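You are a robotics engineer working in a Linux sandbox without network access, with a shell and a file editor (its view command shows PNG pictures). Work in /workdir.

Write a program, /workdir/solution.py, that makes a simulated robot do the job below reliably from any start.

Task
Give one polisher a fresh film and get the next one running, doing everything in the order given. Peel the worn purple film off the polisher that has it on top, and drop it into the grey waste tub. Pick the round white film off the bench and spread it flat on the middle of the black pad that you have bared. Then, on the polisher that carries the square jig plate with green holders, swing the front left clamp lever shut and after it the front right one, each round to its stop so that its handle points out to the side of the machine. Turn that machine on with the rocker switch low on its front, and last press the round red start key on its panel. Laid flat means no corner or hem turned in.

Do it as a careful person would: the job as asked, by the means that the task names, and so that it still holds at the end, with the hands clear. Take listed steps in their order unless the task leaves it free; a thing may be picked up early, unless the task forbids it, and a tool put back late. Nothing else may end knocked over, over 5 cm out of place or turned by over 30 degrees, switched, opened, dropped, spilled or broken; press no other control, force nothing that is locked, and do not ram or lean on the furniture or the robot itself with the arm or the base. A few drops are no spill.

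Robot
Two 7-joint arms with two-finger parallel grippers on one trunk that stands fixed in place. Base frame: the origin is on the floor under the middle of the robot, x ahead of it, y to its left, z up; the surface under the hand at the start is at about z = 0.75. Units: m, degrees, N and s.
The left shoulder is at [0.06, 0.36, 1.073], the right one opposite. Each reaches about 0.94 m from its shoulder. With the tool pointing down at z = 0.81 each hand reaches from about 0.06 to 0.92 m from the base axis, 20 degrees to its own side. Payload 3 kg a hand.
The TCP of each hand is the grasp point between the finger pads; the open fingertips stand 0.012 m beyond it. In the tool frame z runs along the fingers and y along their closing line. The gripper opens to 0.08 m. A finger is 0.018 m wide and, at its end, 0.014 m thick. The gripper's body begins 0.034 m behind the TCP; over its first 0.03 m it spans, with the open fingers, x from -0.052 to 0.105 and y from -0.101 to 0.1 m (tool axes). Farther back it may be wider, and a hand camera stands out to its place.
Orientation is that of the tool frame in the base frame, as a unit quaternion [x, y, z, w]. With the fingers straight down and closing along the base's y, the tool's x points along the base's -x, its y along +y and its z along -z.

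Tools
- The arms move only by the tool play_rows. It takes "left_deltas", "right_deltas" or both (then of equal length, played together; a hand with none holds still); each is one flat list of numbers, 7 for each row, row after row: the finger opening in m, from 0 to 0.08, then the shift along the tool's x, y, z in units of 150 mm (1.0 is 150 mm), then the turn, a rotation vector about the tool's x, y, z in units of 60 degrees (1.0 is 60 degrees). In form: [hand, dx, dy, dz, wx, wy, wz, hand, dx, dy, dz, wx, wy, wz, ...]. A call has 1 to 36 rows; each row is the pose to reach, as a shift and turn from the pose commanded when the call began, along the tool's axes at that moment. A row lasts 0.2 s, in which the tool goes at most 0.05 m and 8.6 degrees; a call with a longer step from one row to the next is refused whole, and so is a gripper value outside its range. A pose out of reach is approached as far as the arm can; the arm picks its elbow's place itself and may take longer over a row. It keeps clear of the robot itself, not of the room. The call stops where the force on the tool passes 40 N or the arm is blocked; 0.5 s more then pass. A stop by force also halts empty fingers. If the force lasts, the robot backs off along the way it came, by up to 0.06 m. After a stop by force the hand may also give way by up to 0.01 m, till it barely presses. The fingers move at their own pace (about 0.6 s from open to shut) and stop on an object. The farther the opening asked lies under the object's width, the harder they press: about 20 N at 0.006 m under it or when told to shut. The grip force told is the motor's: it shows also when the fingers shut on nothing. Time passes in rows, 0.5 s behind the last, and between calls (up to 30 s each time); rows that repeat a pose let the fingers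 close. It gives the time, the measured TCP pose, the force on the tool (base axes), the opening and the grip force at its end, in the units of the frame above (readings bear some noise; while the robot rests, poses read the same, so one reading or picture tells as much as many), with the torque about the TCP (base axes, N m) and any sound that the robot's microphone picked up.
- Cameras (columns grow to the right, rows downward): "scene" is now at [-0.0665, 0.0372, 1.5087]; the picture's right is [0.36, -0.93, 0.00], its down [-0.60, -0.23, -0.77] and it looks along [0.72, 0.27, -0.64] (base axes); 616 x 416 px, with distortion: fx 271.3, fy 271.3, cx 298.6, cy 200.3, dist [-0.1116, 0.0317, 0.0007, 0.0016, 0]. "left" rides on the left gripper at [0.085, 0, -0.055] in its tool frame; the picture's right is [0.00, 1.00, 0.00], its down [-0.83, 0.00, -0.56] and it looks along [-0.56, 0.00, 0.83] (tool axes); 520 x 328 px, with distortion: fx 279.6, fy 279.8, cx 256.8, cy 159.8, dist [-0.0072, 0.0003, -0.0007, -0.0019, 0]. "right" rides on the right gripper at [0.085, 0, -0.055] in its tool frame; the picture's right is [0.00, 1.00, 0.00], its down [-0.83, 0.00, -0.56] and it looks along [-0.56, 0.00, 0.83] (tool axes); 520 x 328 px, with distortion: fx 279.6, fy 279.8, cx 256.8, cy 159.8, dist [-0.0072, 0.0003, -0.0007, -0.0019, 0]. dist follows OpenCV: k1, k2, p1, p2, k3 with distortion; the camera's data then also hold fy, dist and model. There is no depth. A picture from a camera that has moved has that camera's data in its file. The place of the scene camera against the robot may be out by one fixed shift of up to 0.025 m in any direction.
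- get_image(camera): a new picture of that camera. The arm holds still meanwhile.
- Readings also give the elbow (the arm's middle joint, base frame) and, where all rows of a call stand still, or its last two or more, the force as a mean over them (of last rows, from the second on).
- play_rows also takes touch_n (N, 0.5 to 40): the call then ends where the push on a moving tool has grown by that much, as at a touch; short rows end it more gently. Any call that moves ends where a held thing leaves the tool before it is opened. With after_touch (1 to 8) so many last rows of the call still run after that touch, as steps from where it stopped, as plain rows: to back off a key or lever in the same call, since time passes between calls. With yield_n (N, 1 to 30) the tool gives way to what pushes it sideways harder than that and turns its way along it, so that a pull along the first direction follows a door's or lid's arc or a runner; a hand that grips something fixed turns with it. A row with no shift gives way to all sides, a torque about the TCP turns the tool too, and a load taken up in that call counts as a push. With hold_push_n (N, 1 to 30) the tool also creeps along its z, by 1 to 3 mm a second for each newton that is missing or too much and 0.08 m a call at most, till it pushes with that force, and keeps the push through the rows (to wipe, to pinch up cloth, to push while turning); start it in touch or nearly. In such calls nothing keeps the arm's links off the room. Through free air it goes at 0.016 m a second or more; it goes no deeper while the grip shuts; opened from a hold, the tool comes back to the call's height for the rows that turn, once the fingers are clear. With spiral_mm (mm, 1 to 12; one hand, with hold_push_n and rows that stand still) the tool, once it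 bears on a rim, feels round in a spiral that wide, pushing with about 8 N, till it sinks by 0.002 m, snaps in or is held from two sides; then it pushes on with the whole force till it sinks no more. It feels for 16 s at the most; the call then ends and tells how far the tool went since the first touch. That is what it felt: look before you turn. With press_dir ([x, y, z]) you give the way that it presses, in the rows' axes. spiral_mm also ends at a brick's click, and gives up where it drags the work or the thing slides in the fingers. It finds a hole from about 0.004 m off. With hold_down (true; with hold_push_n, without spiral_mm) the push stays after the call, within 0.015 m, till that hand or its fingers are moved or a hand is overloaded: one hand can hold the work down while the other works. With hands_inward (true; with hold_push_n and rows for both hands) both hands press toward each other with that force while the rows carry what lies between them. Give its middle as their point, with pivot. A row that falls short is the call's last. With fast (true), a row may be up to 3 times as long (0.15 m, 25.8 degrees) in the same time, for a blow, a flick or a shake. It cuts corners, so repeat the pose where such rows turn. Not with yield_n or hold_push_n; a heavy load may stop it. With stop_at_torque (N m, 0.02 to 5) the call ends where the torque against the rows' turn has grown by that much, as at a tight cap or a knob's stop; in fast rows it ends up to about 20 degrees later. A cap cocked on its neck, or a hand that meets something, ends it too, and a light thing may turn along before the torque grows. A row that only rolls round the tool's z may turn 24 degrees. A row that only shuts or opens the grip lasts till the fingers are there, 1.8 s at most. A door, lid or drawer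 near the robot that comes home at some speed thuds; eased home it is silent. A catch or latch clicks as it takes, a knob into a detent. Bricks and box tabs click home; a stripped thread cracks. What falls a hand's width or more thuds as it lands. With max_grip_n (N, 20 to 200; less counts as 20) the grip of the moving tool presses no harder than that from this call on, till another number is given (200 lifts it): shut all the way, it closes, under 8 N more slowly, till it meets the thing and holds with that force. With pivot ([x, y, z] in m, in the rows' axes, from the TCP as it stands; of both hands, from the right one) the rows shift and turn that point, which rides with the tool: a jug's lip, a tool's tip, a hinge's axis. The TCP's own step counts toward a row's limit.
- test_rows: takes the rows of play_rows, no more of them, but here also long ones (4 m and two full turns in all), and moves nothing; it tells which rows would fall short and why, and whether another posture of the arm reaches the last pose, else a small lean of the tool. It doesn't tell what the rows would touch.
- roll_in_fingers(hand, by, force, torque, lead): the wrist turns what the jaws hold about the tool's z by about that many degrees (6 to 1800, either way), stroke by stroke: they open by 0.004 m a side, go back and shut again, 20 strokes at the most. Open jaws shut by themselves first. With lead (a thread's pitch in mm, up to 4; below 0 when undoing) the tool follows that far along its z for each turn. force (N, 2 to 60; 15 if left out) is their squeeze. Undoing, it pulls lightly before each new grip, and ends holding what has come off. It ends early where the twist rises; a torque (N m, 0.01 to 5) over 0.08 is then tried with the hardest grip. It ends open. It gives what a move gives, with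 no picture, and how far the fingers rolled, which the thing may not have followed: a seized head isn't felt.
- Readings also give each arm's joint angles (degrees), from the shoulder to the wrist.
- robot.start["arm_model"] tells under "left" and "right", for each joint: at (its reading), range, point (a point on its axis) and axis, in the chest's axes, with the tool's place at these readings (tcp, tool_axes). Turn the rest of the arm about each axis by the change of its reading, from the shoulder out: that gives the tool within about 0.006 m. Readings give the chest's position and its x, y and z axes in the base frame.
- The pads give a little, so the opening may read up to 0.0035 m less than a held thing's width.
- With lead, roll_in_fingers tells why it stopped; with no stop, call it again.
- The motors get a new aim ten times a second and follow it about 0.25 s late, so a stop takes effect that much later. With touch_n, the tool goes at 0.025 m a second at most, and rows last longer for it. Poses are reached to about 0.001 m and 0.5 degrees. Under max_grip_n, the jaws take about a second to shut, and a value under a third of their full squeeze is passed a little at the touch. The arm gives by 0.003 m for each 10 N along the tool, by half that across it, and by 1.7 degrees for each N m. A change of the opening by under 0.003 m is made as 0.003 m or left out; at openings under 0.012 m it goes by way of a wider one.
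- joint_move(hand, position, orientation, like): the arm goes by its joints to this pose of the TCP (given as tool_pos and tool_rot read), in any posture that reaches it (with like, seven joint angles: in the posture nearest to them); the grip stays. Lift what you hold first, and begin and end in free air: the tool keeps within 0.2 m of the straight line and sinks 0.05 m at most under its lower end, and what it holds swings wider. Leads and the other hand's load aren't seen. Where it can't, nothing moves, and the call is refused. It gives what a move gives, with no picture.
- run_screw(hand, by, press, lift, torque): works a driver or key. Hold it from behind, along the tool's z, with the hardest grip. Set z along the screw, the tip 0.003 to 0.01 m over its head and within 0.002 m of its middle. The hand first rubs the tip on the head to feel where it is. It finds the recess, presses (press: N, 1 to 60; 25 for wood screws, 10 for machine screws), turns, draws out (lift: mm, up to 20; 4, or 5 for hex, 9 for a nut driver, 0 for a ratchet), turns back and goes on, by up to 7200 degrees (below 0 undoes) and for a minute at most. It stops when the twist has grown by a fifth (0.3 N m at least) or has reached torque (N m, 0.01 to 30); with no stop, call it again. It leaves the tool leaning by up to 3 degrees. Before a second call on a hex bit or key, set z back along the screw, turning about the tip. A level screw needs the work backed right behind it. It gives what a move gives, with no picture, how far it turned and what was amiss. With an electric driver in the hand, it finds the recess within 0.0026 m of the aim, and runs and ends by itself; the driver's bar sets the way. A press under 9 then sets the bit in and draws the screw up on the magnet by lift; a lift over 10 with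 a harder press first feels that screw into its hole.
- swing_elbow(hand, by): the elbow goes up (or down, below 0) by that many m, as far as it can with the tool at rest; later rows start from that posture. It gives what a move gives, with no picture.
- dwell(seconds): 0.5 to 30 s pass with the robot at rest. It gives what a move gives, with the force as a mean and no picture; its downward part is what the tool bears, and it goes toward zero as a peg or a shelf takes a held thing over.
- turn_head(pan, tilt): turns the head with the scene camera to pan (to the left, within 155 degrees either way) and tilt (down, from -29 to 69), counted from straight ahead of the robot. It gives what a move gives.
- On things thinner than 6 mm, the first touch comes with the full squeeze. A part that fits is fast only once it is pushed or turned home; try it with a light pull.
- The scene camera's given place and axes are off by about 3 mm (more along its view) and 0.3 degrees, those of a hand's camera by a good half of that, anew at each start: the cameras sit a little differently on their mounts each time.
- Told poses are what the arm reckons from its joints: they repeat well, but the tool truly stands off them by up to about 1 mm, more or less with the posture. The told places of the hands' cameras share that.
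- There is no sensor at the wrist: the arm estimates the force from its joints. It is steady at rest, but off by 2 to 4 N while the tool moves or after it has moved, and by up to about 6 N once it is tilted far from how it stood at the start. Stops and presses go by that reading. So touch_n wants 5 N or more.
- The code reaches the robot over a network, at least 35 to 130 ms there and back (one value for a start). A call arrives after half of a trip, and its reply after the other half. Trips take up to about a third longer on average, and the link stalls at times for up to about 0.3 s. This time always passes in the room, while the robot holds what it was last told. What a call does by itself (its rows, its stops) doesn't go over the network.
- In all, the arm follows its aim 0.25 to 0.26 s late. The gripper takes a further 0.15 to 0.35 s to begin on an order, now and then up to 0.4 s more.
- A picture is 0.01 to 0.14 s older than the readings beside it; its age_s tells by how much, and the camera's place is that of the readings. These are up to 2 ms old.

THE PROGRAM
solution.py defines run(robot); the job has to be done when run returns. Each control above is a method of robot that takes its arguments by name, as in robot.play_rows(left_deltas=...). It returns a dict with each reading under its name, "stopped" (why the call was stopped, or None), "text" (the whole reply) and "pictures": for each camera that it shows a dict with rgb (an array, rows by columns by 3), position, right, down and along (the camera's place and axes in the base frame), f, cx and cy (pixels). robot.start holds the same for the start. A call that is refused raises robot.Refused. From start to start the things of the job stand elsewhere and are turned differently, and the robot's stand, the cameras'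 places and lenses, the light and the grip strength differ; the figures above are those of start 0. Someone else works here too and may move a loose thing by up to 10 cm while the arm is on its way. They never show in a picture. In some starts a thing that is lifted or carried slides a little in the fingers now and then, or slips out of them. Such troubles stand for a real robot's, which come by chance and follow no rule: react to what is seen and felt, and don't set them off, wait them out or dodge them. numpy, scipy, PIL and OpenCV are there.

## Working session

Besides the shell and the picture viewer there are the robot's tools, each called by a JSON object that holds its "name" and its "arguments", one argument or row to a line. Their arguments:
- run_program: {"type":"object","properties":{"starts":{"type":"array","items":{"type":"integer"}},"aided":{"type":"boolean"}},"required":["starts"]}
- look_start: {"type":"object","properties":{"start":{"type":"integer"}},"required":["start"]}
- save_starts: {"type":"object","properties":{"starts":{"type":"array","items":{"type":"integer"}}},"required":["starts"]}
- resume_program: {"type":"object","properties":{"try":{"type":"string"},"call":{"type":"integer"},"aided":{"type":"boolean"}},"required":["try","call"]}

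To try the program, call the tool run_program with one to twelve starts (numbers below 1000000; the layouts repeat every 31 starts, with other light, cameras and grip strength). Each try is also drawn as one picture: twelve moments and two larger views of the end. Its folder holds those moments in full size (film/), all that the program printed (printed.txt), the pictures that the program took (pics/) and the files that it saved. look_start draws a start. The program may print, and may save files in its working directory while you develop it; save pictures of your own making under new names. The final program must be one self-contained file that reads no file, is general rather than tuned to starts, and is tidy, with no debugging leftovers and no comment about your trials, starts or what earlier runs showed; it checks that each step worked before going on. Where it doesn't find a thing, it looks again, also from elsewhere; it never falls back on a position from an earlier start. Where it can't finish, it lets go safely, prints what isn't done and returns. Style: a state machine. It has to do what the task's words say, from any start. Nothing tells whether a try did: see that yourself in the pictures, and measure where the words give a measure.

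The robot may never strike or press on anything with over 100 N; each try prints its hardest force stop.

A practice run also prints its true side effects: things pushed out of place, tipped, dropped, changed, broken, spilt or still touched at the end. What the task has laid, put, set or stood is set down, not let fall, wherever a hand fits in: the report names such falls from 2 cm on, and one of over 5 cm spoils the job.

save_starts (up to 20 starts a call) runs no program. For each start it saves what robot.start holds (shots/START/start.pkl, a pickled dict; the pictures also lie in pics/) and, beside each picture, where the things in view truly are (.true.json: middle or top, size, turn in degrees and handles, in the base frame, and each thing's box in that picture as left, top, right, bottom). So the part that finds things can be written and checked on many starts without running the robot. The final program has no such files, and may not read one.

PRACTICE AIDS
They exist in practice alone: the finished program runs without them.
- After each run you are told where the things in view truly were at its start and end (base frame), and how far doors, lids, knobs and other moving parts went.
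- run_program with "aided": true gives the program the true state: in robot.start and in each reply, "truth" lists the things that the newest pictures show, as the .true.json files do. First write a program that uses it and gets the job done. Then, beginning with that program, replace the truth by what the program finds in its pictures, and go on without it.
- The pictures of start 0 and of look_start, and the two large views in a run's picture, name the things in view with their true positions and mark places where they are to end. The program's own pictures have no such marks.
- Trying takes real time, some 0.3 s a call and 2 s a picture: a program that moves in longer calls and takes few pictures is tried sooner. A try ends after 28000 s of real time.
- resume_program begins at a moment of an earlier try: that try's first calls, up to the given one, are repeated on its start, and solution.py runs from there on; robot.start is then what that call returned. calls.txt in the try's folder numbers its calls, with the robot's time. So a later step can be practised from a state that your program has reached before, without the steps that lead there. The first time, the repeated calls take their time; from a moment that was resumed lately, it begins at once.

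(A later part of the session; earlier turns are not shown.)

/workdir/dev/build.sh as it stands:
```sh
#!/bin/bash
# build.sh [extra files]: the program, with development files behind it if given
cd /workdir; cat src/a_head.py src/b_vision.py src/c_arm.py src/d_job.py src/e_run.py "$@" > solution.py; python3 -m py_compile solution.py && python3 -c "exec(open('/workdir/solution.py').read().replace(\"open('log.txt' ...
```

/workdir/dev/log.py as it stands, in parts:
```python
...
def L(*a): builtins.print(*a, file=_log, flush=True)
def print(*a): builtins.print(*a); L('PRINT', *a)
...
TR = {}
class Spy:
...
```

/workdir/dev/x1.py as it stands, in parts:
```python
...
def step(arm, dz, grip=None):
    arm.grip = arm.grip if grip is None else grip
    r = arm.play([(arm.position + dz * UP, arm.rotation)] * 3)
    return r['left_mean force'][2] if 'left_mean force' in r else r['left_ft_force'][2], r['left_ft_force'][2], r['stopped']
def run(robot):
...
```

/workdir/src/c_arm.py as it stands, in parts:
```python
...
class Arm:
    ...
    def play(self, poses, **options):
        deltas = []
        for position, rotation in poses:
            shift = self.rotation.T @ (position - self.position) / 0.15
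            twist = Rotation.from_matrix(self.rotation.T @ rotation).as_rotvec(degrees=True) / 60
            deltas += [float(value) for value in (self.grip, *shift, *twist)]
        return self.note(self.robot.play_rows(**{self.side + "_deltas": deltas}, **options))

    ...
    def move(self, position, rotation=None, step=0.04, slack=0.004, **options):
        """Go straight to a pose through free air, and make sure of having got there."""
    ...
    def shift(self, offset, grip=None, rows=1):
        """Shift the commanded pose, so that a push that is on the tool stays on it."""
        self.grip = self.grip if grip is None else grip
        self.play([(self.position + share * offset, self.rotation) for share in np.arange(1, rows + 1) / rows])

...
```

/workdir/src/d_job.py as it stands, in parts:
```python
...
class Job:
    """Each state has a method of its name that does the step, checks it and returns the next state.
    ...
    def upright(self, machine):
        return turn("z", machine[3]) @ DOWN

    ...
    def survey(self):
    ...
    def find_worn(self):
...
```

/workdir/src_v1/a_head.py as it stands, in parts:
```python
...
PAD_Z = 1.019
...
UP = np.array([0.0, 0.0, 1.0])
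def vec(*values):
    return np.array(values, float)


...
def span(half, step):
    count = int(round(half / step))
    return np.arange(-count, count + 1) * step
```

{"name": "run_program", "arguments": {
  "starts": [22,6],
  "aided": true
}}

```text
start 22: the program ran to its end; ended at 303 s after 225 calls; force stops 4, the hardest at 40 N; side effects: none; picture: runs/020_start22/film.png
truly, at the start (base frame, m): polishing film middle [0.562, 0.469, 1.019], its own corners [[0.517, 0.514, 1.019], [0.517, 0.424, 1.019], [0.607, 0.424, 1.019], [0.607, 0.514, 1.019]], 100% lying open; waste water tub middle [0.265, 0.184, 0.8], turned -104.0 degrees; polishing film middle [0.29, 0.45, 0.75], its own corners [[0.245, 0.495, 0.75], [0.245, 0.405, 0.75], [0.335, 0.405, 0.75], [0.335, 0.495, 0.75]], 100% lying open; first polisher pad seat top [0.562, 0.469, 1.019], turned -90.0 degrees; front left clamp lever middle [0.458, 0.064, 1.043], turned to 115.0 degrees (shut 0.0, open 115.0); front right clamp lever middle [0.452, -0.112, 1.043], turned to 115.0 degrees (shut 0.0, open 115.0); mains switch middle [0.389, -0.102, 0.785], turned to -12.0 degrees (shut -12.0, open 12.0); start key middle [0.409, -0.075, 0.87], slid to -0.0 (shut 0.0, open 0.001); front right clamp lever middle [0.447, 0.374, 1.043], turned to 112.0 degrees (shut 0.0, open 115.0); front left clamp lever middle [0.451, 0.551, 1.043], turned to 115.0 degrees (shut 0.0, open 115.0); rubber polishing pad middle [0.562, 0.469, 1.016], turned -90.0 degrees; platen middle [0.562, 0.469, 1.008], turned to -0.0 degrees (shut 0.0, open 360.0); back right clamp lever middle [0.663, 0.376, 1.043], turned to 115.0 degrees (shut 0.0, open 115.0); back left clamp lever middle [0.66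, 0.553, 1.043], turned to 115.0 degrees (shut 0.0, open 115.0); green-holder polishing jig middle [0.561, -0.022, 1.029], turned -91.0 degrees; back right clamp lever middle [0.651, -0.131, 1.043], turned to 0.0 degrees (shut 0.0, open 115.0)
truly, at the end (base frame, m): waste water tub middle [0.265, 0.184, 0.8], turned -104.0 degrees; polishing film middle [0.56, 0.468, 1.023], its own corners [[0.514, 0.512, 1.024], [0.517, 0.422, 1.026], [0.605, 0.424, 1.026], [0.603, 0.513, 1.021]], 100% lying open; first polisher pad seat top [0.562, 0.469, 1.019], turned -90.0 degrees; front left clamp lever middle [0.464, 0.086, 1.043], turned to 0.0 degrees (shut 0.0, open 115.0); front right clamp lever middle [0.469, -0.129, 1.043], turned to -0.0 degrees (shut 0.0, open 115.0); mains switch middle [0.389, -0.102, 0.785], turned to -12.0 degrees (shut -12.0, open 12.0); start key middle [0.409, -0.075, 0.87], slid to -0.0 (shut 0.0, open 0.001); front right clamp lever middle [0.447, 0.374, 1.043], turned to 112.0 degrees (shut 0.0, open 115.0); front left clamp lever middle [0.451, 0.551, 1.043], turned to 115.0 degrees (shut 0.0, open 115.0); rubber polishing pad middle [0.562, 0.469, 1.016], turned -90.0 degrees; platen middle [0.562, 0.469, 1.008], turned to -0.0 degrees (shut 0.0, open 360.0); front left clamp lever middle [0.617, -0.715, 1.043], turned to 115.0 degrees (shut 0.0, open 115.0); bottle cap middle [0.51, -0.455, 0.902], turned -70.0 degrees; back right clamp lever middle [0.663, 0.376, 1.043], turned to 115.0 degrees (shut 0.0, open 115.0); back left clamp lever middle [0.66, 0.553, 1.043], turned to 115.0 degrees (shut 0.0, open 115.0); first fibre polisher middle [0.53, 0.466, 0.912], turned -90.0 degrees
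truly, parts that move: front left clamp lever turns from 0 (shut) to 115 (open) degrees: 115 at the start, -0 to 115 on the way, 0 at the end; front right clamp lever turns from 0 (shut) to 115 (open) degrees: 115 at the start, -0 to 115 on the way, -0 at the end; mains switch turns from -12 (shut) to 12 (open) degrees: -12 at the start, -12 to -12 on the way, -12 at the end; start key slides from 0 (shut) to 1 (open) mm: -0 at the start, -0 to -0 on the way, -0 at the end; front right clamp lever turns from 0 (shut) to 115 (open) degrees: 112 at the start, 112 to 112 on the way, 112 at the end; front left clamp lever turns from 0 (shut) to 115 (open) degrees: 115 at the start, 115 to 115 on the way, 115 at the end; platen turns from 0 (shut) to 360 (open) degrees: -0 at the start, -0 to -0 on the way, -0 at the end; back right clamp lever turns from 0 (shut) to 115 (open) degrees: 115 at the start, 115 to 115 on the way, 115 at the end
Could not turn the jig polisher on: the left hand cannot reach [ 0.345 -0.038  0.98 ].
Could not turn the jig polisher on: the left hand cannot reach [ 0.345 -0.038  0.98 ].
Could not turn the jig polisher on: the left hand cannot reach [ 0.345 -0.038  0.98 ].
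Could not turn the jig polisher on: the left hand cannot reach [ 0.345 -0.038  0.98 ].
Could not turn the jig polisher on: the left hand cannot reach [ 0.345 -0.038  0.98 ].
Could not turn the jig polisher on: the left hand cannot reach [ 0.345 -0.038  0.98 ].
Could not turn the jig polisher on: the left hand cannot reach [ 0.345 -0.038  0.98 ].
Could not turn the jig polisher on: the left hand cannot reach [ 0.345 -0.038  0.98 ].
Not done: turn the jig polisher on; press its start key.

start 6: the program ran to its end; ended at 316 s after 209 calls; force stops 8, the hardest at 40 N; side effects: none; picture: runs/020_start6/film.png
truly, at the start (base frame, m): polishing film middle [0.762, 0.419, 1.019], its own corners [[0.717, 0.464, 1.019], [0.717, 0.374, 1.019], [0.807, 0.374, 1.019], [0.807, 0.464, 1.019]], 100% lying open; waste water tub middle [0.462, -0.021, 0.8], turned -72.0 degrees; polishing film middle [0.49, 0.4, 0.75], its own corners [[0.445, 0.445, 0.75], [0.445, 0.355, 0.75], [0.535, 0.355, 0.75], [0.535, 0.445, 0.75]], 100% lying open; first polisher pad seat top [0.762, 0.419, 1.019], turned -90.0 degrees; front left clamp lever middle [0.658, 0.014, 1.043], turned to 115.0 degrees (shut 0.0, open 115.0); front right clamp lever middle [0.652, -0.162, 1.043], turned to 115.0 degrees (shut 0.0, open 115.0); mains switch middle [0.589, -0.152, 0.785], turned to -12.0 degrees (shut -12.0, open 12.0); start key middle [0.609, -0.125, 0.87], slid to -0.0 (shut 0.0, open 0.001); front right clamp lever middle [0.647, 0.324, 1.043], turned to 112.0 degrees (shut 0.0, open 115.0); front left clamp lever middle [0.651, 0.501, 1.043], turned to 115.0 degrees (shut 0.0, open 115.0); rubber polishing pad middle [0.762, 0.419, 1.016], turned -90.0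 degrees; platen middle [0.762, 0.419, 1.008], turned to -0.0 degrees (shut 0.0, open 360.0); back right clamp lever middle [0.863, 0.326, 1.043], turned to 115.0 degrees (shut 0.0, open 115.0); back left clamp lever middle [0.86, 0.503, 1.043], turned to 115.0 degrees (shut 0.0, open 115.0); green-holder polishing jig middle [0.761, -0.072, 1.029], turned -91.0 degrees; start key middle [0.604, 0.362, 0.87], slid to -0.0 (shut 0.0, open 0.001)
truly, at the end (base frame, m): polishing film middle [0.775, 0.421, 1.019], its own corners [[0.728, 0.464, 1.019], [0.732, 0.374, 1.019], [0.821, 0.378, 1.02], [0.818, 0.467, 1.019]], 100% lying open; waste water tub middle [0.462, -0.021, 0.8], turned -72.0 degrees; polishing film middle [0.49, 0.4, 0.75], its own corners [[0.445, 0.445, 0.75], [0.445, 0.355, 0.75], [0.535, 0.355, 0.75], [0.535, 0.445, 0.75]], 100% lying open; first polisher pad seat top [0.762, 0.419, 1.019], turned -90.0 degrees; front left clamp lever middle [0.658, 0.014, 1.043], turned to 115.0 degrees (shut 0.0, open 115.0); front right clamp lever middle [0.652, -0.162, 1.043], turned to 115.0 degrees (shut 0.0, open 115.0); mains switch middle [0.589, -0.152, 0.785], turned to -12.0 degrees (shut -12.0, open 12.0); start key middle [0.609, -0.125, 0.87], slid to -0.0 (shut 0.0, open 0.001); front right clamp lever middle [0.647, 0.324, 1.043], turned to 112.0 degrees (shut 0.0, open 115.0); front left clamp lever middle [0.651, 0.501, 1.043], turned to 115.0 degrees (shut 0.0, open 115.0); platen middle [0.762, 0.419, 1.008], turned to 0.2 degrees (shut 0.0, open 360.0); rubber polishing pad middle [0.773, 0.42, 1.016], turned -88.0 degrees; start key middle [0.604, 0.362, 0.87], slid to -0.0 (shut 0.0, open 0.001); down key middle [0.604, 0.429, 0.87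], slid to -0.0 (shut 0.0, open 0.001); back right clamp lever middle [0.863, 0.326, 1.043], turned to 115.0 degrees (shut 0.0, open 115.0); back left clamp lever middle [0.86, 0.503, 1.043], turned to 115.0 degrees (shut 0.0, open 115.0)
truly, parts that move: front left clamp lever turns from 0 (shut) to 115 (open) degrees: 115 at the start, 115 to 115 on the way, 115 at the end; front right clamp lever turns from 0 (shut) to 115 (open) degrees: 115 at the start, 115 to 115 on the way, 115 at the end; mains switch turns from -12 (shut) to 12 (open) degrees: -12 at the start, -12 to -12 on the way, -12 at the end; start key slides from 0 (shut) to 1 (open) mm: -0 at the start, -0 to -0 on the way, -0 at the end; front right clamp lever turns from 0 (shut) to 115 (open) degrees: 112 at the start, 112 to 112 on the way, 112 at the end; front left clamp lever turns from 0 (shut) to 115 (open) degrees: 115 at the start, 115 to 115 on the way, 115 at the end; platen turns from 0 (shut) to 360 (open) degrees: -0 at the start, -0 to 0.2 on the way, 0.2 at the end; back right clamp lever turns from 0 (shut) to 115 (open) degrees: 115 at the start, 115 to 115 on the way, 115 at the end
Not done: find the purple film; peel the purple film off; drop the purple film into the tub; find the white film; pick the white film up; lay the white film on the pad; spread the white film on the middle of the pad; shut the front left lever; shut the front right lever; turn the jig polisher on; press its start key.
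```

```bash
cd /workdir && sed -n '/STATE peel/,$p' runs/020_start6/log.txt | head -48 | sed -E 's/ q \[[^]]*\]//; s/stopped in row//' | cut -c1-200
```

```text
STATE peel t=9
    8 l n4  [0.764, 0.4192, 1.069] F [-0.2, 0.8, 0.6] g 0.08    film [0.762, 0.419, 1.019] top 1.019 c [0, 0, 0, 0] o 1.00
    9 l n5  [0.7634, 0.4185, 1.0364] F [0.3, -0.7, 0.8] g 0.08    film [0.762, 0.419, 1.019] top 1.019 c [0, 0, 0, 0] o 1.00
   10 l n3  [0.7632, 0.4185, 1.0354] F [0.6, -0.7, 1.0] g 0.08    film [0.762, 0.419, 1.019] top 1.019 c [0, 0, 0, 0] o 1.00
   11 l n3  [0.7631, 0.4184, 1.0341] F [0.9, -0.7, 1.1] g 0.08    film [0.762, 0.419, 1.019] top 1.019 c [0, 0, 0, 0] o 1.00
   12 l n3  [0.7631, 0.4185, 1.0333] F [1.1, -0.6, 1.1] g 0.08    film [0.762, 0.419, 1.019] top 1.019 c [0, 0, 0, 0] o 1.00
   13 l n3  [0.7633, 0.4186, 1.0325] F [1.0, -0.2, 1.2] g 0.08    film [0.762, 0.419, 1.019] top 1.019 c [0, 0, 0, 0] o 1.00
   14 l n3  [0.7634, 0.4183, 1.0313] F [1.0, -0.7, 0.8] g 0.08    film [0.762, 0.419, 1.019] top 1.019 c [0, 0, 0, 0] o 1.00
   15 l n3  [0.7634, 0.4183, 1.0312] F [1.2, -0.6, 2.9] g 0.08    film [0.762, 0.419, 1.019] top 1.019 c [0, 0, 0, 0] o 1.00
   16 l n3  [0.7634, 0.4183, 1.0312] F [0.9, -0.6, 4.9] g 0.08    film [0.762, 0.419, 1.019] top 1.019 c [0, 0, 0, 0] o 1.00
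   17 l n3  [0.7634, 0.4183, 1.0312] F [0.5, -0.5, 6.5] g 0.08    film [0.762, 0.419, 1.019] top 1.019 c [0, 0, 0, 0] o 1.00
   18 l n3  [0.7634, 0.4183, 1.0312] F [0.1, -0.5, 8.1] g 0.08    film [0.762, 0.419, 1.019] top 1.019 c [0, 0, 0, 0] o 1.00
   19 l n1  [0.7634, 0.4184, 1.0324] F [-0.2, 0.3, 3.8] g 0.0454  STOP  1 (left hand): the force on the tool passed its limit a  film [0.762, 0.419, 1.019] top 1.019 c [0, 0, 0, 0] o 1.00
   20 l n1  [0.7638, 0.419, 1.0323] F [0.1, -0.5, 3.7] g 0.0003    film [0.763, 0.419, 1.019] top 1.019 c [0, 0, 0, 0] o 1.00
   21 l n2  [0.7632, 0.4184, 1.0415] F [1.1, -0.8, 0.1] g 0.0002    film [0.762, 0.419, 1.019] top 1.019 c [0, 0, 0, 0] o 1.00
   22 l n4  [0.7631, 0.4182, 1.0688] F [1.4, -0.6, 0.6] g 0.0002    film [0.762, 0.419, 1.019] top 1.019 c [0, 0, 0, 0] o 1.00
   23 image left
STATE dump t=33
   24 l n3  [0.7629, 0.4183, 1.1353] F [1.0, 1.0, 0.4] g 0.0002    film [0.762, 0.419, 1.019] top 1.019 c [0, 0, 0, 0] o 1.00
   25 l n7  [0.5272, 0.4196, 1.1353] F [1.0, -1.1, 0.1] g 0.0002    film [0.762, 0.419, 1.019] top 1.019 c [0, 0, 0, 0] o 1.00
   26 l n5  [0.5263, 0.2684, 1.1202] F [1.0, -0.1, 0.9] g 0.0002    film [0.762, 0.419, 1.019] top 1.019 c [0, 0, 0, 0] o 1.00
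   27 image left
  FIT TUB [  0.4459   0.0255   0.85   106.3681] match 0.52 err [-16.1  46.5] yaw -1.6
   28 l n4  [0.5266, 0.1556, 1.1202] F [0.6, -0.1, 0.7] g 0.0002    film [0.762, 0.419, 1.019] top 1.019 c [0, 0, 0, 0] o 1.00
   29 image left
  FIT TUB [  0.4614  -0.0227   0.85   108.19  ] match 0.91 err [-0.6 -1.7] yaw 0.2
   30 l n8  [0.4613, -0.0235, 1.0105] F [0.8, -0.2, -0.6] g 0.0002    film [0.49, 0.4, 0.75] top 0.750 c [0, 0, 0, 0] o 1.00
   31 image left
STATE find_worn t=45
   32 l n13 [0.5255, 0.4219, 1.1357] F [0.7, -0.6, 0.3] g 0.08    film [0.762, 0.419, 1.019] top 1.019 c [0, 0, 0, 0] o 1.00
   33 l n7  [0.7324, 0.4202, 1.1431] F [1.4, 0.7, 0.4] g 0.08    film [0.762, 0.419, 1.019] top 1.019 c [0, 0, 0, 0] o 1.00
   34 image left
STATE peel t=50
   35 l n4  [0.7637, 0.4183, 1.0697] F [1.5, -0.9, -0.2] g 0.08    film [0.762, 0.419, 1.019] top 1.019 c [0, 0, 0, 0] o 1.00
   36 l n5  [0.7635, 0.4185, 1.0366] F [1.4, -1.0, 1.8] g 0.08    film [0.762, 0.419, 1.019] top 1.019 c [0, 0, 0, 0] o 1.00
   37 l n3  [0.7637, 0.4185, 1.0358] F [1.2, -0.9, 1.6] g 0.08    film [0.762, 0.419, 1.019] top 1.019 c [0, 0, 0, 0] o 1.00
   38 l n3  [0.7635, 0.4185, 1.0348] F [1.5, -0.7, 1.3] g 0.08    film [0.762, 0.419, 1.019] top 1.019 c [0, 0, 0, 0] o 1.00
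   39 l n3  [0.7637, 0.4185, 1.0338] F [1.0, -0.7, 1.2] g 0.08    film [0.762, 0.419, 1.019] top 1.019 c [0, 0, 0, 0] o 1.00
   40 l n3  [0.7637, 0.4185, 1.0328] F [0.9, -0.7, 1.1] g 0.08    film [0.762, 0.419, 1.019] top 1.019 c [0, 0, 0, 0] o 1.00
   41 l n3  [0.7636, 0.4184, 1.0316] F [0.7, -0.5, 1.4] g 0.08    film [0.762, 0.419, 1.019] top 1.019 c [0, 0, 0, 0] o 1.00
   42 l n3  [0.7635, 0.4184, 1.0311] F [0.7, -0.4, 2.3] g 0.08    film [0.762, 0.419, 1.019] top 1.019 c [0, 0, 0, 0] o 1.00
   43 l n3  [0.7635, 0.4184, 1.0311] F [0.5, -1.0, 5.1] g 0.0798    film [0.762, 0.419, 1.019] top 1.019 c [0, 0, 0, 0] o 1.00
   44 l n3  [0.7635, 0.4184, 1.0311] F [0.1, -1.0, 6.6] g 0.0798    film [0.762, 0.419, 1.019] top 1.019 c [0, 0, 0, 0] o 1.00
   45 l n3  [0.7635, 0.4184, 1.0311] F [-0.3, -1.0, 8.1] g 0.0798    film [0.762, 0.419, 1.019] top 1.019 c [0, 0, 0, 0] o 1.00
   46 l n1  [0.7636, 0.4186, 1.0322] F [1.7, -0.6, 3.8] g 0.0478  STOP  1 (left hand): the force on the tool passed its limit a  film [0.764, 0.418, 1.019] top 1.020 c [0, 0, 0, 0] o 1.00
   47 l n1  [0.7637, 0.4189, 1.0322] F [1.2, -0.1, 4.4] g 0.0    film [0.764, 0.419, 1.019] top 1.019 c [0, 0, 0, 0] o 1.00
   48 l n2  [0.7632, 0.4184, 1.0418] F [0.4, 0.0, -0.1] g 0.0    film [0.764, 0.419, 1.019] top 1.019 c [0, 0, 0, 0] o 1.00
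   49 l n4  [0.7644, 0.4187, 1.0685] F [-0.4, 0.2, -0.6] g 0.0    film [0.764, 0.419, 1.019] top 1.019 c [0, 0, 0, 0] o 1.00
```

```bash
cd /workdir && f=runs/020_start22/log.txt; grep -E "^STATE|^X|INFO|FIT|STOP|SHORT" $f | sed -E 's/stopped in row//' | cut -c1-190 | head -60
```

```text
STATE survey t=0
  FIT PANEL [0.5553 0.4689 0.     0.1092] match 0.99 
STATE find_worn t=6
  FIT FILM [0.5639 0.4702 1.019  0.    ] match 1.00 err [1.9 1.2]
STATE peel t=9
STATE dump t=32
  FIT TUB [ 0.2657  0.1839  0.85   75.8527] match 0.84 err [ 0.7 -0.1] yaw -0.1
  FIT TUB [ 0.2658  0.1834  0.85   76.282 ] match 0.76 err [ 0.8 -0.6] yaw 0.3
  INFO rim [ 0.7297 -0.1397 -0.0059 -0.244 ]
STATE find_fresh t=49
  FIT FILM [0.2908 0.451  0.75   0.    ] match 0.98 err [0.8 1. ]
STATE pick t=52
  FIT FILM [0.2924 0.4512 0.75   0.    ] match 0.97 err [2.4 1.2]
   46 l n1  [0.2919, 0.4522, 0.7637] F [0.1, 1.0, 0.2] g 0.0678 q [-110, -34, 119, 167, 100, 30, -88]  STOP  1 (left hand): the force on the tool passed its limit a  film [0.29, 0.451, 0.75]
  FIT FILM [0.2922 0.4528 0.75   0.    ] match 0.93 err [2.2 1.8]
STATE find_fresh t=73
  FIT FILM [0.2901 0.4524 0.75   0.    ] match 0.98 err [0.1 1.4]
STATE pick t=76
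  FIT FILM [0.2922 0.4527 0.75   0.    ] match 0.97 err [2.2 1.7]
   65 l n1  [0.2919, 0.4532, 0.7634] F [1.8, 0.5, -0.6] g 0.0672 q [-111, -34, 119, 167, 100, 29, -88]  STOP  1 (left hand): the force on the tool passed its limit a  film [0.29, 0.456, 0.75
  FIT FILM [0.2927 0.4457 0.75   0.    ] match 0.91 err [2.7 1.7]
STATE find_fresh t=96
  FIT FILM [0.2909 0.4455 0.75   0.    ] match 0.98 err [0.9 1.5]
STATE pick t=99
  FIT FILM [0.2927 0.4459 0.75   0.    ] match 0.97 err [2.7 1.9]
   84 l n1  [0.2925, 0.4453, 0.7637] F [0.7, 1.9, 1.1] g 0.0552 q [-107, -36, 118, 167, 100, 32, -85]  STOP  1 (left hand): the force on the tool passed its limit a  film [0.29, 0.454, 0.753
   85 l n1  [0.2924, 0.4451, 0.7631] F [0.6, -0.2, 2.3] g 0.0422 q [-107, -36, 118, 167, 101, 32, -85]  STOP  1 (left hand): the force on the tool passed its limit a  film [0.29, 0.454, 0.75
  FIT FILM [0.2969 0.458  0.75   0.    ] match 0.76 err [5.9 1. ]
STATE find_fresh t=118
  FIT FILM [0.2916 0.4583 0.75   0.    ] match 0.99 err [0.6 1.3]
STATE pick t=121
  FIT FILM [0.2977 0.4569 0.75   0.    ] match 0.77 err [ 6.7 -0.1]
  FIT FILM [0.3073 0.4455 0.75   0.    ] match 0.28 err [17.3 -7.5]
STATE lay t=140
STATE centre t=152
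  FIT FILM [0.5663 0.4608 1.019  0.    ] match 1.00 err [4.3 0.8]
STATE centre t=167
  FIT FILM [0.564  0.4701 1.019  0.    ] match 1.00 err [4.  2.1]
X before c [0.56, 0.468, 1.022] top 10 corners [4, 5, 5, 1]
X spread 0 c [0.56, 0.468, 1.022] top 10 corners [4, 4, 5, 1]
X spread 60 c [0.56, 0.468, 1.023] top 11 corners [5, 7, 7, 2]
STATE centre t=219
  FIT FILM [0.5651 0.4693 1.019  0.    ] match 0.90 err [5.1 1.3]
STATE left_lever t=224
  FIT PANEL [ 0.5601 -0.0217  0.     -0.9982] match 0.99 err [-0.8  1.5]
  175 r n8  [0.4321, 0.1071, 1.0569] F [-0.9, -2.2, -0.2] g 0.0 q [33, 9, 19, 108, -3, 62, 80]  STOP  7 (right hand): the force on the tool changed by as muc heard: click 
STATE right_lever t=246
  181 r n8  [0.4491, -0.1605, 1.0566] F [-4.3, 0.2, 0.8] g 0.0 q [30, -17, -3, 140, -1, 57, -31]  STOP  8 (right hand): the force on the tool changed by as muc heard: click 
STATE switch_on t=261
  186 l n5  [0.3393, -0.0383, 1.1356] F [-1.2, 2.3, -0.5] g 0.0796 q [-44, -84, 58, 121, 66, 103, 6] SHORT   film [0.268, 0.188, 0.771] top 0.795 c [-4, -2, -8, -3] o 0.84
  187 l n5  [0.3394, -0.0383, 1.1356] F [-1.2, 2.3, -0.5] g 0.0796 q [-44, -84, 58, 121, 66, 103, 6] SHORT   film [0.268, 0.188, 0.771] top 0.795 c [-4, -2, -8, -3] o 0.84
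  188 l n5  [0.3393, -0.0383, 1.1356] F [-1.2, 2.3, -0.5] g 0.0796 q [-44, -84, 58, 121, 66, 103, 6] SHORT   film [0.268, 0.188, 0.771] top 0.795 c [-4, -2, -8, -3] o 0.84
STATE switch_on t=270
  191 l n5  [0.3404, -0.0379, 1.1352] F [-0.9, 2.1, -0.5] g 0.0796 q [-45, -84, 58, 121, 66, 103, 6] SHORT   film [0.268, 0.188, 0.771] top 0.795 c [-4, -2, -8, -3] o 0.84
  192 l n5  [0.3404, -0.0379, 1.1352] F [-0.9, 2.1, -0.5] g 0.0796 q [-45, -84, 58, 121, 66, 103, 6] SHORT   film [0.268, 0.188, 0.771] top 0.795 c [-4, -2, -8, -3] o 0.84
  193 l n5  [0.3404, -0.0379, 1.1352] F [-1.0, 2.1, -0.5] g 0.0796 q [-45, -84, 58, 121, 66, 103, 6] SHORT   film [0.268, 0.188, 0.771] top 0.795 c [-4, -2, -8, -3] o 0.84
STATE switch_on t=274
  196 l n5  [0.3401, -0.0383, 1.1256] F [-0.2, 1.2, -0.1] g 0.0796 q [-46, -90, 58, 123, 69, 104, 6] SHORT   film [0.268, 0.188, 0.771] top 0.795 c [-4, -2, -8, -3] o 0.84
  197 l n5  [0.3402, -0.0382, 1.1257] F [-0.3, 1.3, -0.1] g 0.0796 q [-46, -90, 58, 123, 69, 104, 6] SHORT   film [0.268, 0.188, 0.771] top 0.795 c [-4, -2, -8, -3] o 0.84
  198 l n5  [0.3402, -0.0382, 1.1257] F [-0.3, 1.3, -0.1] g 0.0796 q [-46, -90, 58, 123, 69, 104, 6] SHORT   film [0.268, 0.188, 0.771] top 0.795 c [-4, -2, -8, -3] o 0.84
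```

```bash
cd /workdir && ls runs | tr '\n' ' '; for r in 020_start22 017_start13 017_start5 017_start22; do echo == $r; sed -n '/STATE peel/,/STATE dump/p' runs/$r/log.txt | sed -E 's/ q \[[^]]*\]//; s/stopped in row//; s/\(left hand\): the force on the tool//' | awk '{ if ($0 ~ /1\.0[34][0-9]*\] F/) print }' | cut -c1-170 | tail -22; done
```

```text
003_start0 004_start0 005_start0 006_start0 007_start0 007_start1 007_start4 007_start6 007_start7 007_start9 008_start12 009_start12 010_start12 011_start6 012_start0 012_start2 012_start22 013_start0 013_start1 013_start12 013_start6 014_start0 014_start12 014_start2 014_start5 015_start0 015_start13 015_start22 015_start5 016_start22 016_start5 017_start13 017_start22 017_start5 018_start12 018_start22 018_start5 018_start7 019_start2 019_start22 019_start30 020_start22 020_start6 == 020_start22
    9 l n5  [0.5653, 0.4692, 1.0366] F [0.3, 1.2, -1.2] g 0.08    film [0.562, 0.469, 1.019] top 1.019 c [0, 0, 0, 0] o 1.00
   10 l n3  [0.5653, 0.4691, 1.0355] F [0.1, 1.0, -0.6] g 0.08    film [0.562, 0.469, 1.019] top 1.019 c [0, 0, 0, 0] o 1.00
   11 l n3  [0.5649, 0.4691, 1.0347] F [0.3, 0.7, -0.2] g 0.08    film [0.562, 0.469, 1.019] top 1.019 c [0, 0, 0, 0] o 1.00
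   12 l n3  [0.565, 0.4693, 1.0338] F [0.3, 0.5, -0.4] g 0.08    film [0.562, 0.469, 1.019] top 1.019 c [0, 0, 0, 0] o 1.00
   13 l n3  [0.5649, 0.4693, 1.0327] F [0.5, 1.0, -0.5] g 0.08    film [0.562, 0.469, 1.019] top 1.019 c [0, 0, 0, 0] o 1.00
   14 l n3  [0.565, 0.4693, 1.032] F [0.2, 0.8, 0.5] g 0.08    film [0.562, 0.469, 1.019] top 1.019 c [0, 0, 0, 0] o 1.00
   15 l n3  [0.565, 0.4694, 1.032] F [0.2, 0.8, 1.9] g 0.08    film [0.562, 0.469, 1.019] top 1.019 c [0, 0, 0, 0] o 1.00
   16 l n3  [0.5652, 0.4694, 1.0319] F [0.0, 0.7, 3.7] g 0.08    film [0.562, 0.469, 1.019] top 1.019 c [0, 0, 0, 0] o 1.00
   17 l n3  [0.5655, 0.4695, 1.0319] F [-0.2, 0.8, 5.6] g 0.08    film [0.562, 0.469, 1.019] top 1.019 c [0, 0, 0, 0] o 1.00
   18 l n1  [0.5657, 0.4697, 1.0319] F [-0.5, 0.5, 6.8] g 0.0396    film [0.563, 0.474, 1.023] top 1.035 c [-4, -4, -4, -3] o 0.98
   19 l n1  [0.5658, 0.4694, 1.032] F [0.5, 0.8, 6.7] g 0.0028    film [0.563, 0.472, 1.027] top 1.045 c [0, -8, -8, 4] o 0.61
   20 l n2  [0.5651, 0.4692, 1.038] F [0.3, 0.3, -1.5] g 0.0024    film [0.563, 0.471, 1.03] top 1.050 c [-10, -11, -11, -11] o 0.60
== 017_start13
   10 l n2  [0.7114, 0.4665, 1.0345] F [0.4, 1.5, 0.3] g 0.08    film [0.712, 0.469, 1.019] top 1.019 c [0, 0, 0, 0] o 1.00
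   11 l n2  [0.7115, 0.4666, 1.0322] F [0.5, -0.1, -1.2] g 0.08    film [0.712, 0.469, 1.019] top 1.019 c [0, 0, 0, 0] o 1.00
   12 l n2  [0.7116, 0.4666, 1.031] F [1.3, 0.5, 1.0] g 0.08    film [0.712, 0.469, 1.019] top 1.019 c [0, 0, 0, 0] o 1.00
   13 l n2  [0.7116, 0.4666, 1.031] F [0.6, 0.3, 3.6] g 0.08    film [0.712, 0.469, 1.019] top 1.019 c [0, 0, 0, 0] o 1.00
   14 l n1  [0.7116, 0.4666, 1.031] F [-0.7, 0.3, 8.4] g 0.08    film [0.712, 0.469, 1.019] top 1.019 c [0, 0, 0, 0] o 1.00
   15 l n1  [0.7119, 0.4668, 1.0325] F [1.5, 1.0, -0.8] g 0.04  STOP  1  passed its limit a  film [0.723, 0.459, 1.021] top 1.025 c [0, 0, 2, 3] o 1.00
   20 l n5  [0.7188, 0.4729, 1.0368] F [0.1, 0.6, -0.7] g 0.0794    film [0.719, 0.476, 1.02] top 1.027 c [2, 0, -1, 0] o 1.00
   21 l n2  [0.7187, 0.4732, 1.0348] F [1.1, 0.2, 0.7] g 0.0794    film [0.719, 0.476, 1.02] top 1.027 c [2, 0, -1, 0] o 1.00
   22 l n2  [0.7186, 0.473, 1.0325] F [0.9, 0.4, 0.3] g 0.0794    film [0.719, 0.478, 1.02] top 1.022 c [-1, 0, -1, 2] o 1.00
   23 l n2  [0.7188, 0.4731, 1.032] F [0.8, 0.6, 2.2] g 0.0794    film [0.72, 0.478, 1.019] top 1.022 c [0, 0, 0, 3] o 1.00
   24 l n1  [0.7189, 0.4732, 1.0319] F [0.2, 0.5, 8.6] g 0.0794    film [0.72, 0.478, 1.019] top 1.023 c [0, 0, 0, 3] o 1.00
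   25 l n1  [0.7187, 0.4731, 1.032] F [0.9, 2.8, -0.7] g 0.041  STOP  1 (left hand): the held thing left the tool; the comman  film [0.72, 0.478, 1.02] top 1.024 c [-1, -
   26 l n1  [0.7192, 0.4734, 1.032] F [2.4, 1.5, -1.4] g 0.0019    film [0.72, 0.478, 1.02] top 1.023 c [0, 0, 0, 2] o 1.00
   27 l n2  [0.7193, 0.4732, 1.0416] F [1.7, 1.3, -0.9] g 0.0    film [0.72, 0.478, 1.02] top 1.023 c [0, 0, 0, 2] o 1.00
   34 l n5  [0.7213, 0.4736, 1.036] F [2.5, 0.3, 0.6] g 0.08    film [0.72, 0.478, 1.02] top 1.023 c [0, 0, 0, 2] o 1.00
   35 l n2  [0.7215, 0.4737, 1.0341] F [1.2, 0.9, -0.5] g 0.08    film [0.72, 0.478, 1.02] top 1.023 c [0, 0, 0, 2] o 1.00
   36 l n2  [0.7215, 0.4738, 1.0329] F [0.3, 1.7, 0.2] g 0.08    film [0.72, 0.478, 1.02] top 1.023 c [3, 1, 0, 2] o 1.00
   37 l n2  [0.7216, 0.4737, 1.0319] F [0.3, 1.4, 3.1] g 0.08    film [0.72, 0.478, 1.02] top 1.025 c [5, 0, -1, 1] o 1.00
   38 l n1  [0.7213, 0.4736, 1.0318] F [1.3, 1.8, 7.8] g 0.08    film [0.72, 0.478, 1.02] top 1.026 c [6, 0, -1, 1] o 1.00
   39 l n1  [0.7216, 0.4736, 1.0318] F [-0.5, 1.9, 6.7] g 0.0403    film [0.72, 0.478, 1.023] top 1.037 c [-4, -4, -4, 0] o 0.97
   40 l n1  [0.7216, 0.476, 1.0329] F [0.0, 3.3, 5.9] g 0.0019    film [0.721, 0.479, 1.027] top 1.054 c [-8, -8, -8, 2] o 0.61
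   41 l n2  [0.7214, 0.4736, 1.0377] F [1.5, 2.3, -1.3] g 0.0016    film [0.72, 0.476, 1.03] top 1.057 c [-11, -11, -8, -11] o 0.58
== 017_start5
    9 l n5  [0.661, 0.4176, 1.0359] F [-1.3, 1.8, -0.4] g 0.08    film [0.662, 0.419, 1.019] top 1.019 c [0, 0, 0, 0] o 1.00
   10 l n2  [0.6611, 0.4176, 1.0348] F [-1.2, 1.0, -0.6] g 0.08    film [0.662, 0.419, 1.019] top 1.019 c [0, 0, 0, 0] o 1.00
   11 l n2  [0.6612, 0.4174, 1.0325] F [-0.7, 1.2, -1.0] g 0.08    film [0.662, 0.419, 1.019] top 1.019 c [0, 0, 0, 0] o 1.00
   12 l n2  [0.6614, 0.4174, 1.0321] F [-0.8, 1.7, 2.4] g 0.08    film [0.662, 0.419, 1.019] top 1.019 c [0, 0, 0, 0] o 1.00
   13 l n1  [0.6617, 0.4173, 1.0321] F [-1.4, 1.7, 7.6] g 0.08    film [0.663, 0.419, 1.019] top 1.019 c [0, 0, 0, 0] o 1.00
   14 l n1  [0.6616, 0.4174, 1.0321] F [-1.2, 1.5, 8.5] g 0.0406    film [0.663, 0.417, 1.025] top 1.040 c [-6, -5, -6, -5] o 0.90
   15 l n1  [0.6616, 0.4169, 1.0323] F [-1.9, 1.0, 9.9] g 0.0046    film [0.663, 0.417, 1.028] top 1.049 c [-9, -8, -9, -9] o 0.54
   16 l n2  [0.6615, 0.4168, 1.0377] F [-1.9, 1.5, 1.0] g 0.0017    film [0.663, 0.416, 1.032] top 1.055 c [-13, -13, -13, -13] o 0.49
== 017_start22
    9 l n5  [0.5646, 0.4698, 1.0365] F [1.0, 0.8, -0.2] g 0.08    film [0.562, 0.469, 1.019] top 1.019 c [0, 0, 0, 0] o 1.00
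   10 l n2  [0.5643, 0.4695, 1.0337] F [0.7, 0.9, 0.0] g 0.08    film [0.562, 0.469, 1.019] top 1.019 c [0, 0, 0, 0] o 1.00
   11 l n2  [0.5644, 0.4696, 1.0326] F [0.5, 1.1, 0.1] g 0.08    film [0.562, 0.469, 1.019] top 1.019 c [0, 0, 0, 0] o 1.00
   12 l n2  [0.5645, 0.4696, 1.0322] F [0.0, 1.0, 4.1] g 0.08    film [0.562, 0.469, 1.019] top 1.019 c [0, 0, 0, 0] o 1.00
   13 l n1  [0.5652, 0.4699, 1.032] F [-0.7, 0.9, 9.6] g 0.08    film [0.563, 0.469, 1.019] top 1.019 c [0, 0, 0, 0] o 1.00
   14 l n1  [0.5653, 0.47, 1.032] F [-0.8, 2.1, 10.3] g 0.0402    film [0.563, 0.47, 1.026] top 1.040 c [-7, -6, -7, -6] o 0.87
   15 l n1  [0.565, 0.47, 1.0321] F [0.5, 1.0, 9.6] g 0.0016    film [0.563, 0.47, 1.029] top 1.049 c [-6, -9, -8, -10] o 0.54
   16 l n2  [0.5645, 0.4699, 1.0363] F [-0.1, 0.5, 0.5] g 0.0016    film [0.562, 0.47, 1.032] top 1.053 c [-11, -13, -13, -13] o 0.51
```

```bash
cd /workdir && cat > dev/x4.py <<'E'
def run(robot):
    spy = Spy(robot); spy.verbose = False; job = Job(spy); job.survey(); job.find_worn(); a = job.left
    def film():
        return np.array(max((t for t in TR['now'] if t['name'] == 'polishing film'), key=lambda t: t['centre'][2])['centre'])
    c = film(); R = job.upright(job.first)
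    a.move(c + 0.05 * UP)
    def touch(p, g):
        a.grip = g; a.move(p + 0.018 * UP, R, step=0.01)
        r = a.play([(p + z * UP, R) for z in (0.015, 0.013, 0.0115, 0.0103, 0.0103, 0.0103)])
        s = '%5.1f%s' % ((a.position[2] - PAD_Z) * 1e3, '!' if r['stopped'] else ' '); f = r['left_ft_force'][2]
        a.shift(0.008 * UP, rows=2)
        return s
    gaps = np.arange(0.08, 0.035, -0.005)
    L('X gaps', gaps)
    for dx in (0, 0.008):
        L('X dx', dx, ' '.join(touch(c + vec(dx, 0, 0), g) for g in gaps), film() - c)
    dys = span(0.008, 0.002)
    L('X dys', dys)
    for g in (0.08, 0.07):
        L('X g', g, ' '.join(touch(c + vec(0, dy, 0), g) for dy in dys), film() - c)
E
dev/build.sh dev/log.py dev/x4.py
```

```text
built
```

{"name": "run_program", "arguments": {
  "starts": [6],
  "aided": true
}}

```text
start 6: the program ran to its end; ended at 156 s after 118 calls; force stops 0; side effects: none; picture: runs/021_start6/film.png
truly, at the start (base frame, m): polishing film middle [0.762, 0.419, 1.019], its own corners [[0.717, 0.464, 1.019], [0.717, 0.374, 1.019], [0.807, 0.374, 1.019], [0.807, 0.464, 1.019]], 100% lying open; waste water tub middle [0.462, -0.021, 0.8], turned -72.0 degrees; polishing film middle [0.49, 0.4, 0.75], its own corners [[0.445, 0.445, 0.75], [0.445, 0.355, 0.75], [0.535, 0.355, 0.75], [0.535, 0.445, 0.75]], 100% lying open; first polisher pad seat top [0.762, 0.419, 1.019], turned -90.0 degrees; front left clamp lever middle [0.658, 0.014, 1.043], turned to 115.0 degrees (shut 0.0, open 115.0); front right clamp lever middle [0.652, -0.162, 1.043], turned to 115.0 degrees (shut 0.0, open 115.0); mains switch middle [0.589, -0.152, 0.785], turned to -12.0 degrees (shut -12.0, open 12.0); start key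 middle [0.609, -0.125, 0.87], slid to -0.0 (shut 0.0, open 0.001); front right clamp lever middle [0.647, 0.324, 1.043], turned to 112.0 degrees (shut 0.0, open 115.0); front left clamp lever middle [0.651, 0.501, 1.043], turned to 115.0 degrees (shut 0.0, open 115.0); rubber polishing pad middle [0.762, 0.419, 1.016], turned -90.0 degrees; platen middle [0.762, 0.419, 1.008], turned to -0.0 degrees (shut 0.0, open 360.0); back right clamp lever middle [0.863, 0.326, 1.043], turned to 115.0 degrees (shut 0.0, open 115.0); back left clamp lever middle [0.86, 0.503, 1.043], turned to 115.0 degrees (shut 0.0, open 115.0); green-holder polishing jig middle [0.761, -0.072, 1.029], turned -91.0 degrees; start key middle [0.604, 0.362, 0.87], slid to -0.0 (shut 0.0, open 0.001)
truly, at the end (base frame, m): polishing film middle [0.77, 0.417, 1.019], its own corners [[0.725, 0.462, 1.019], [0.724, 0.372, 1.019], [0.814, 0.371, 1.019], [0.815, 0.461, 1.019]], 100% lying open; waste water tub middle [0.462, -0.021, 0.8], turned -72.0 degrees; polishing film middle [0.49, 0.4, 0.75], its own corners [[0.445, 0.445, 0.75], [0.445, 0.355, 0.75], [0.535, 0.355, 0.75], [0.535, 0.445, 0.75]], 100% lying open; first polisher pad seat top [0.762, 0.419, 1.019], turned -90.0 degrees; front left clamp lever middle [0.658, 0.014, 1.043], turned to 115.0 degrees (shut 0.0, open 115.0); front right clamp lever middle [0.652, -0.162, 1.043], turned to 115.0 degrees (shut 0.0, open 115.0); mains switch middle [0.589, -0.152, 0.785], turned to -12.0 degrees (shut -12.0, open 12.0); start key middle [0.609, -0.125, 0.87], slid to -0.0 (shut 0.0, open 0.001); rubber polishing pad middle [0.763, 0.419, 1.016], turned -90.0 degrees; platen middle [0.762, 0.419, 1.008], turned to 0.1 degrees (shut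 0.0, open 360.0); back left clamp lever middle [0.86, 0.503, 1.043], turned to 115.0 degrees (shut 0.0, open 115.0); front left clamp lever middle [0.651, 0.501, 1.043], turned to 115.0 degrees (shut 0.0, open 115.0); back right clamp lever middle [0.863, 0.326, 1.043], turned to 115.0 degrees (shut 0.0, open 115.0); front right clamp lever middle [0.647, 0.324, 1.043], turned to 112.0 degrees (shut 0.0, open 115.0); first fibre polisher middle [0.73, 0.416, 0.912], turned -90.0 degrees; start key middle [0.604, 0.362, 0.87], slid to -0.0 (shut 0.0, open 0.001)
truly, parts that move: front left clamp lever turns from 0 (shut) to 115 (open) degrees: 115 at the start, 115 to 115 on the way, 115 at the end; front right clamp lever turns from 0 (shut) to 115 (open) degrees: 115 at the start, 115 to 115 on the way, 115 at the end; mains switch turns from -12 (shut) to 12 (open) degrees: -12 at the start, -12 to -12 on the way, -12 at the end; start key slides from 0 (shut) to 1 (open) mm: -0 at the start, -0 to -0 on the way, -0 at the end; front right clamp lever turns from 0 (shut) to 115 (open) degrees: 112 at the start, 112 to 112 on the way, 112 at the end; front left clamp lever turns from 0 (shut) to 115 (open) degrees: 115 at the start, 115 to 115 on the way, 115 at the end; platen turns from 0 (shut) to 360 (open) degrees: -0 at the start, -0 to 0.1 on the way, 0.1 at the end; back right clamp lever turns from 0 (shut) to 115 (open) degrees: 115 at the start, 115 to 115 on the way, 115 at the end
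```

```bash
cd /workdir && grep "^X" runs/021_start6/log.txt
```

```text
X gaps [0.08  0.075 0.07  0.065 0.06  0.055 0.05  0.045 0.04 ]
X dx 0  13.2   13.2   13.1   13.1   13.3   13.3   13.2   13.3   13.1  [ 0.003 -0.001  0.   ]
X dx 0.008  13.3   13.0   13.1   13.2   13.1   13.3   13.3   13.2   13.4  [ 0.004 -0.002  0.   ]
X dys [-0.008 -0.006 -0.004 -0.002  0.     0.002  0.004  0.006  0.008]
X g 0.08  13.2   13.2   13.4   13.3   13.2   13.1   13.2   13.1   13.3  [ 0.006 -0.002  0.   ]
X g 0.07  13.2   13.4   13.2   13.0   13.4   13.3   13.1   13.1   13.3  [ 0.008 -0.002  0.   ]
```

```bash
cd /workdir && python3 - <<'E'
import re
out=[];cur=None
for l in open('runs/020_start6/log.txt'):
    if l.startswith('STATE'):
        if cur: print(' '.join(cur))
        cur=[] if 'peel' in l else None
    elif cur is not None:
        m=re.search(r'\[([\d.]+), ([\d.]+), ([\d.]+)\] F \[.*?, .*?, (.*?)\] g ([\d.]+)',l)
        if m and float(m[3])<1.0355: cur.append('%.1f/%s%s%s'%((float(m[3])-1.019)*1e3,m[4],'' if float(m[5])>0.079 else '/g%.0f'%(float(m[5])*1e3),'!' if 'STOP' in l else ''))
E
grep -E "^ +(3[6-9]|4[0-9]|7[6-9]|8[0-7]) l" runs/020_start22/log.txt | sed -E 's/ q \[[^]]*\]//; s/stopped in row.*  film/ film/' | cut -c1-170
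```

```text
16.4/1.0 15.1/1.1 14.3/1.1 13.5/1.2 12.3/0.8 12.2/2.9 12.2/4.9 12.2/6.5 12.2/8.1 13.4/3.8/g45! 13.3/3.7/g0
15.8/1.3 14.8/1.2 13.8/1.1 12.6/1.4 12.1/2.3 12.1/5.1 12.1/6.6 12.1/8.1 13.2/3.8/g48! 13.2/4.4/g0
16.2/0.2 15.4/0.4 14.2/0.6 13.1/0.4 12.2/0.6 12.1/2.6 12.1/4.5 12.1/6.1 12.1/7.7 13.3/2.7/g58! 13.3/2.8/g0
16.0/-0.1 15.1/-0.1 14.2/-0.2 13.0/-0.2 12.4/0.6 12.4/2.6 12.4/4.4 12.4/5.9 13.1/2.6/g40! 13.1/3.4/g0
15.6/0.6 14.4/0.7 13.4/0.8 12.3/0.9 12.0/2.5 12.0/3.6 12.0/5.1 12.0/6.6 13.5/0.1/g56! 14.0/-0.6/g0
15.6/1.0 14.8/0.8 13.6/0.6 12.6/0.8 12.2/2.2 12.2/3.1 12.2/4.7 12.2/6.2 12.2/7.8 13.3/4.5/g71! 13.3/3.6/g1
16.1/1.1 15.0/1.2 14.2/0.9 13.1/0.7 12.2/1.5 12.1/3.3 12.1/5.1 12.1/6.7 12.1/8.1 13.1/3.2/g40! 13.1/3.0/g1
15.8/-1.1 14.5/-1.0 13.6/-0.8 12.7/-0.6 12.3/0.8 12.3/1.9 12.3/3.4 12.3/5.0 12.3/6.5 13.1/3.4/g40! 13.1/3.5/g0
   36 l n6  [0.2911, 0.4523, 0.9006] F [1.0, -1.3, 1.1] g 0.0798    film [0.29, 0.45, 0.75] top 0.750 c [0, 0, 0, 0] o 1.00
   37 l n7  [0.291, 0.4508, 0.7999] F [-1.1, 0.9, 0.0] g 0.0798    film [0.29, 0.45, 0.75] top 0.750 c [0, 0, 0, 0] o 1.00
   39 l n5  [0.2925, 0.4512, 0.7672] F [-0.9, 1.9, -0.4] g 0.0798    film [0.29, 0.45, 0.75] top 0.750 c [0, 0, 0, 0] o 1.00
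   40 l n3  [0.2926, 0.4514, 0.7663] F [-0.7, 1.8, -0.1] g 0.0798    film [0.29, 0.45, 0.75] top 0.750 c [0, 0, 0, 0] o 1.00
   41 l n3  [0.2926, 0.4514, 0.7654] F [-0.6, 2.0, 0.2] g 0.0798    film [0.29, 0.45, 0.75] top 0.750 c [0, 0, 0, 0] o 1.00
   42 l n3  [0.2926, 0.4516, 0.7642] F [-0.6, 2.3, 0.1] g 0.0798    film [0.29, 0.45, 0.75] top 0.750 c [0, 0, 0, 0] o 1.00
   43 l n3  [0.2924, 0.4515, 0.7634] F [-0.4, 2.1, 0.4] g 0.0798    film [0.29, 0.45, 0.75] top 0.750 c [0, 0, 0, 0] o 1.00
   44 l n3  [0.2923, 0.4515, 0.7633] F [0.3, 1.7, 8.2] g 0.0798    film [0.29, 0.45, 0.75] top 0.750 c [0, 0, 0, 0] o 1.00
   45 l n3  [0.2921, 0.4514, 0.7633] F [0.4, -2.3, 14.1] g 0.08    film [0.29, 0.451, 0.75] top 0.750 c [0, 0, 0, 0] o 1.00
   46 l n1  [0.2919, 0.4522, 0.7637] F [0.1, 1.0, 0.2] g 0.0678  STOP  film [0.29, 0.451, 0.75] top 0.750 c [0, 0, 0, 0] o 1.00
   47 l n1  [0.292, 0.4523, 0.7637] F [0.0, 1.3, -0.1] g 0.0558    film [0.29, 0.451, 0.75] top 0.750 c [0, 0, 0, 0] o 1.00
   48 l n1  [0.292, 0.4523, 0.7637] F [0.0, 1.4, 0.0] g 0.0428    film [0.29, 0.451, 0.75] top 0.750 c [0, 0, 0, 0] o 1.00
   49 l n1  [0.2923, 0.4522, 0.7689] F [-0.4, 1.8, -0.1] g 0.0318    film [0.29, 0.451, 0.75] top 0.750 c [0, 0, 0, 0] o 1.00
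   77 l n5  [0.2929, 0.4458, 0.7675] F [-0.1, 1.5, 0.9] g 0.08    film [0.29, 0.444, 0.75] top 0.750 c [0, 0, 0, 0] o 1.00
   78 l n3  [0.2928, 0.4455, 0.7664] F [-0.1, 1.5, 0.5] g 0.08    film [0.29, 0.444, 0.75] top 0.750 c [0, 0, 0, 0] o 1.00
   79 l n3  [0.2931, 0.4454, 0.7653] F [-0.2, 1.8, 0.7] g 0.08    film [0.29, 0.444, 0.75] top 0.750 c [0, 0, 0, 0] o 1.00
   80 l n3  [0.293, 0.4455, 0.7645] F [0.1, 1.5, 0.5] g 0.08    film [0.29, 0.444, 0.75] top 0.750 c [0, 0, 0, 0] o 1.00
   81 l n3  [0.2927, 0.4454, 0.7633] F [0.0, 1.5, 0.6] g 0.08    film [0.29, 0.444, 0.75] top 0.750 c [0, 0, 0, 0] o 1.00
   82 l n3  [0.2926, 0.4449, 0.763] F [-3.2, -2.0, 16.6] g 0.08    film [0.291, 0.446, 0.75] top 0.750 c [0, 0, 0, 0] o 1.00
   83 l n1  [0.2926, 0.4458, 0.763] F [-0.7, 0.4, 11.0] g 0.068    film [0.291, 0.451, 0.75] top 0.750 c [0, 0, 0, 0] o 1.00
   84 l n1  [0.2925, 0.4453, 0.7637] F [0.7, 1.9, 1.1] g 0.0552  STOP  film [0.29, 0.454, 0.753] top 0.762 c [2, 3, 0, -2] o 1.00
   85 l n1  [0.2924, 0.4451, 0.7631] F [0.6, -0.2, 2.3] g 0.0422  STOP  film [0.29, 0.454, 0.752] top 0.760 c [0, 4, 1, -1] o 1.00
   86 l n1  [0.2934, 0.4446, 0.7706] F [1.4, 0.4, -0.8] g 0.0322    film [0.291, 0.457, 0.754] top 0.762 c [2, 3, 1, -3] o 1.00
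   87 l n4  [0.2926, 0.4464, 0.8002] F [0.4, 0.1, -0.1] g 0.0322    film [0.291, 0.457, 0.754] top 0.762 c [2, 3, 1, -3] o 1.00
```

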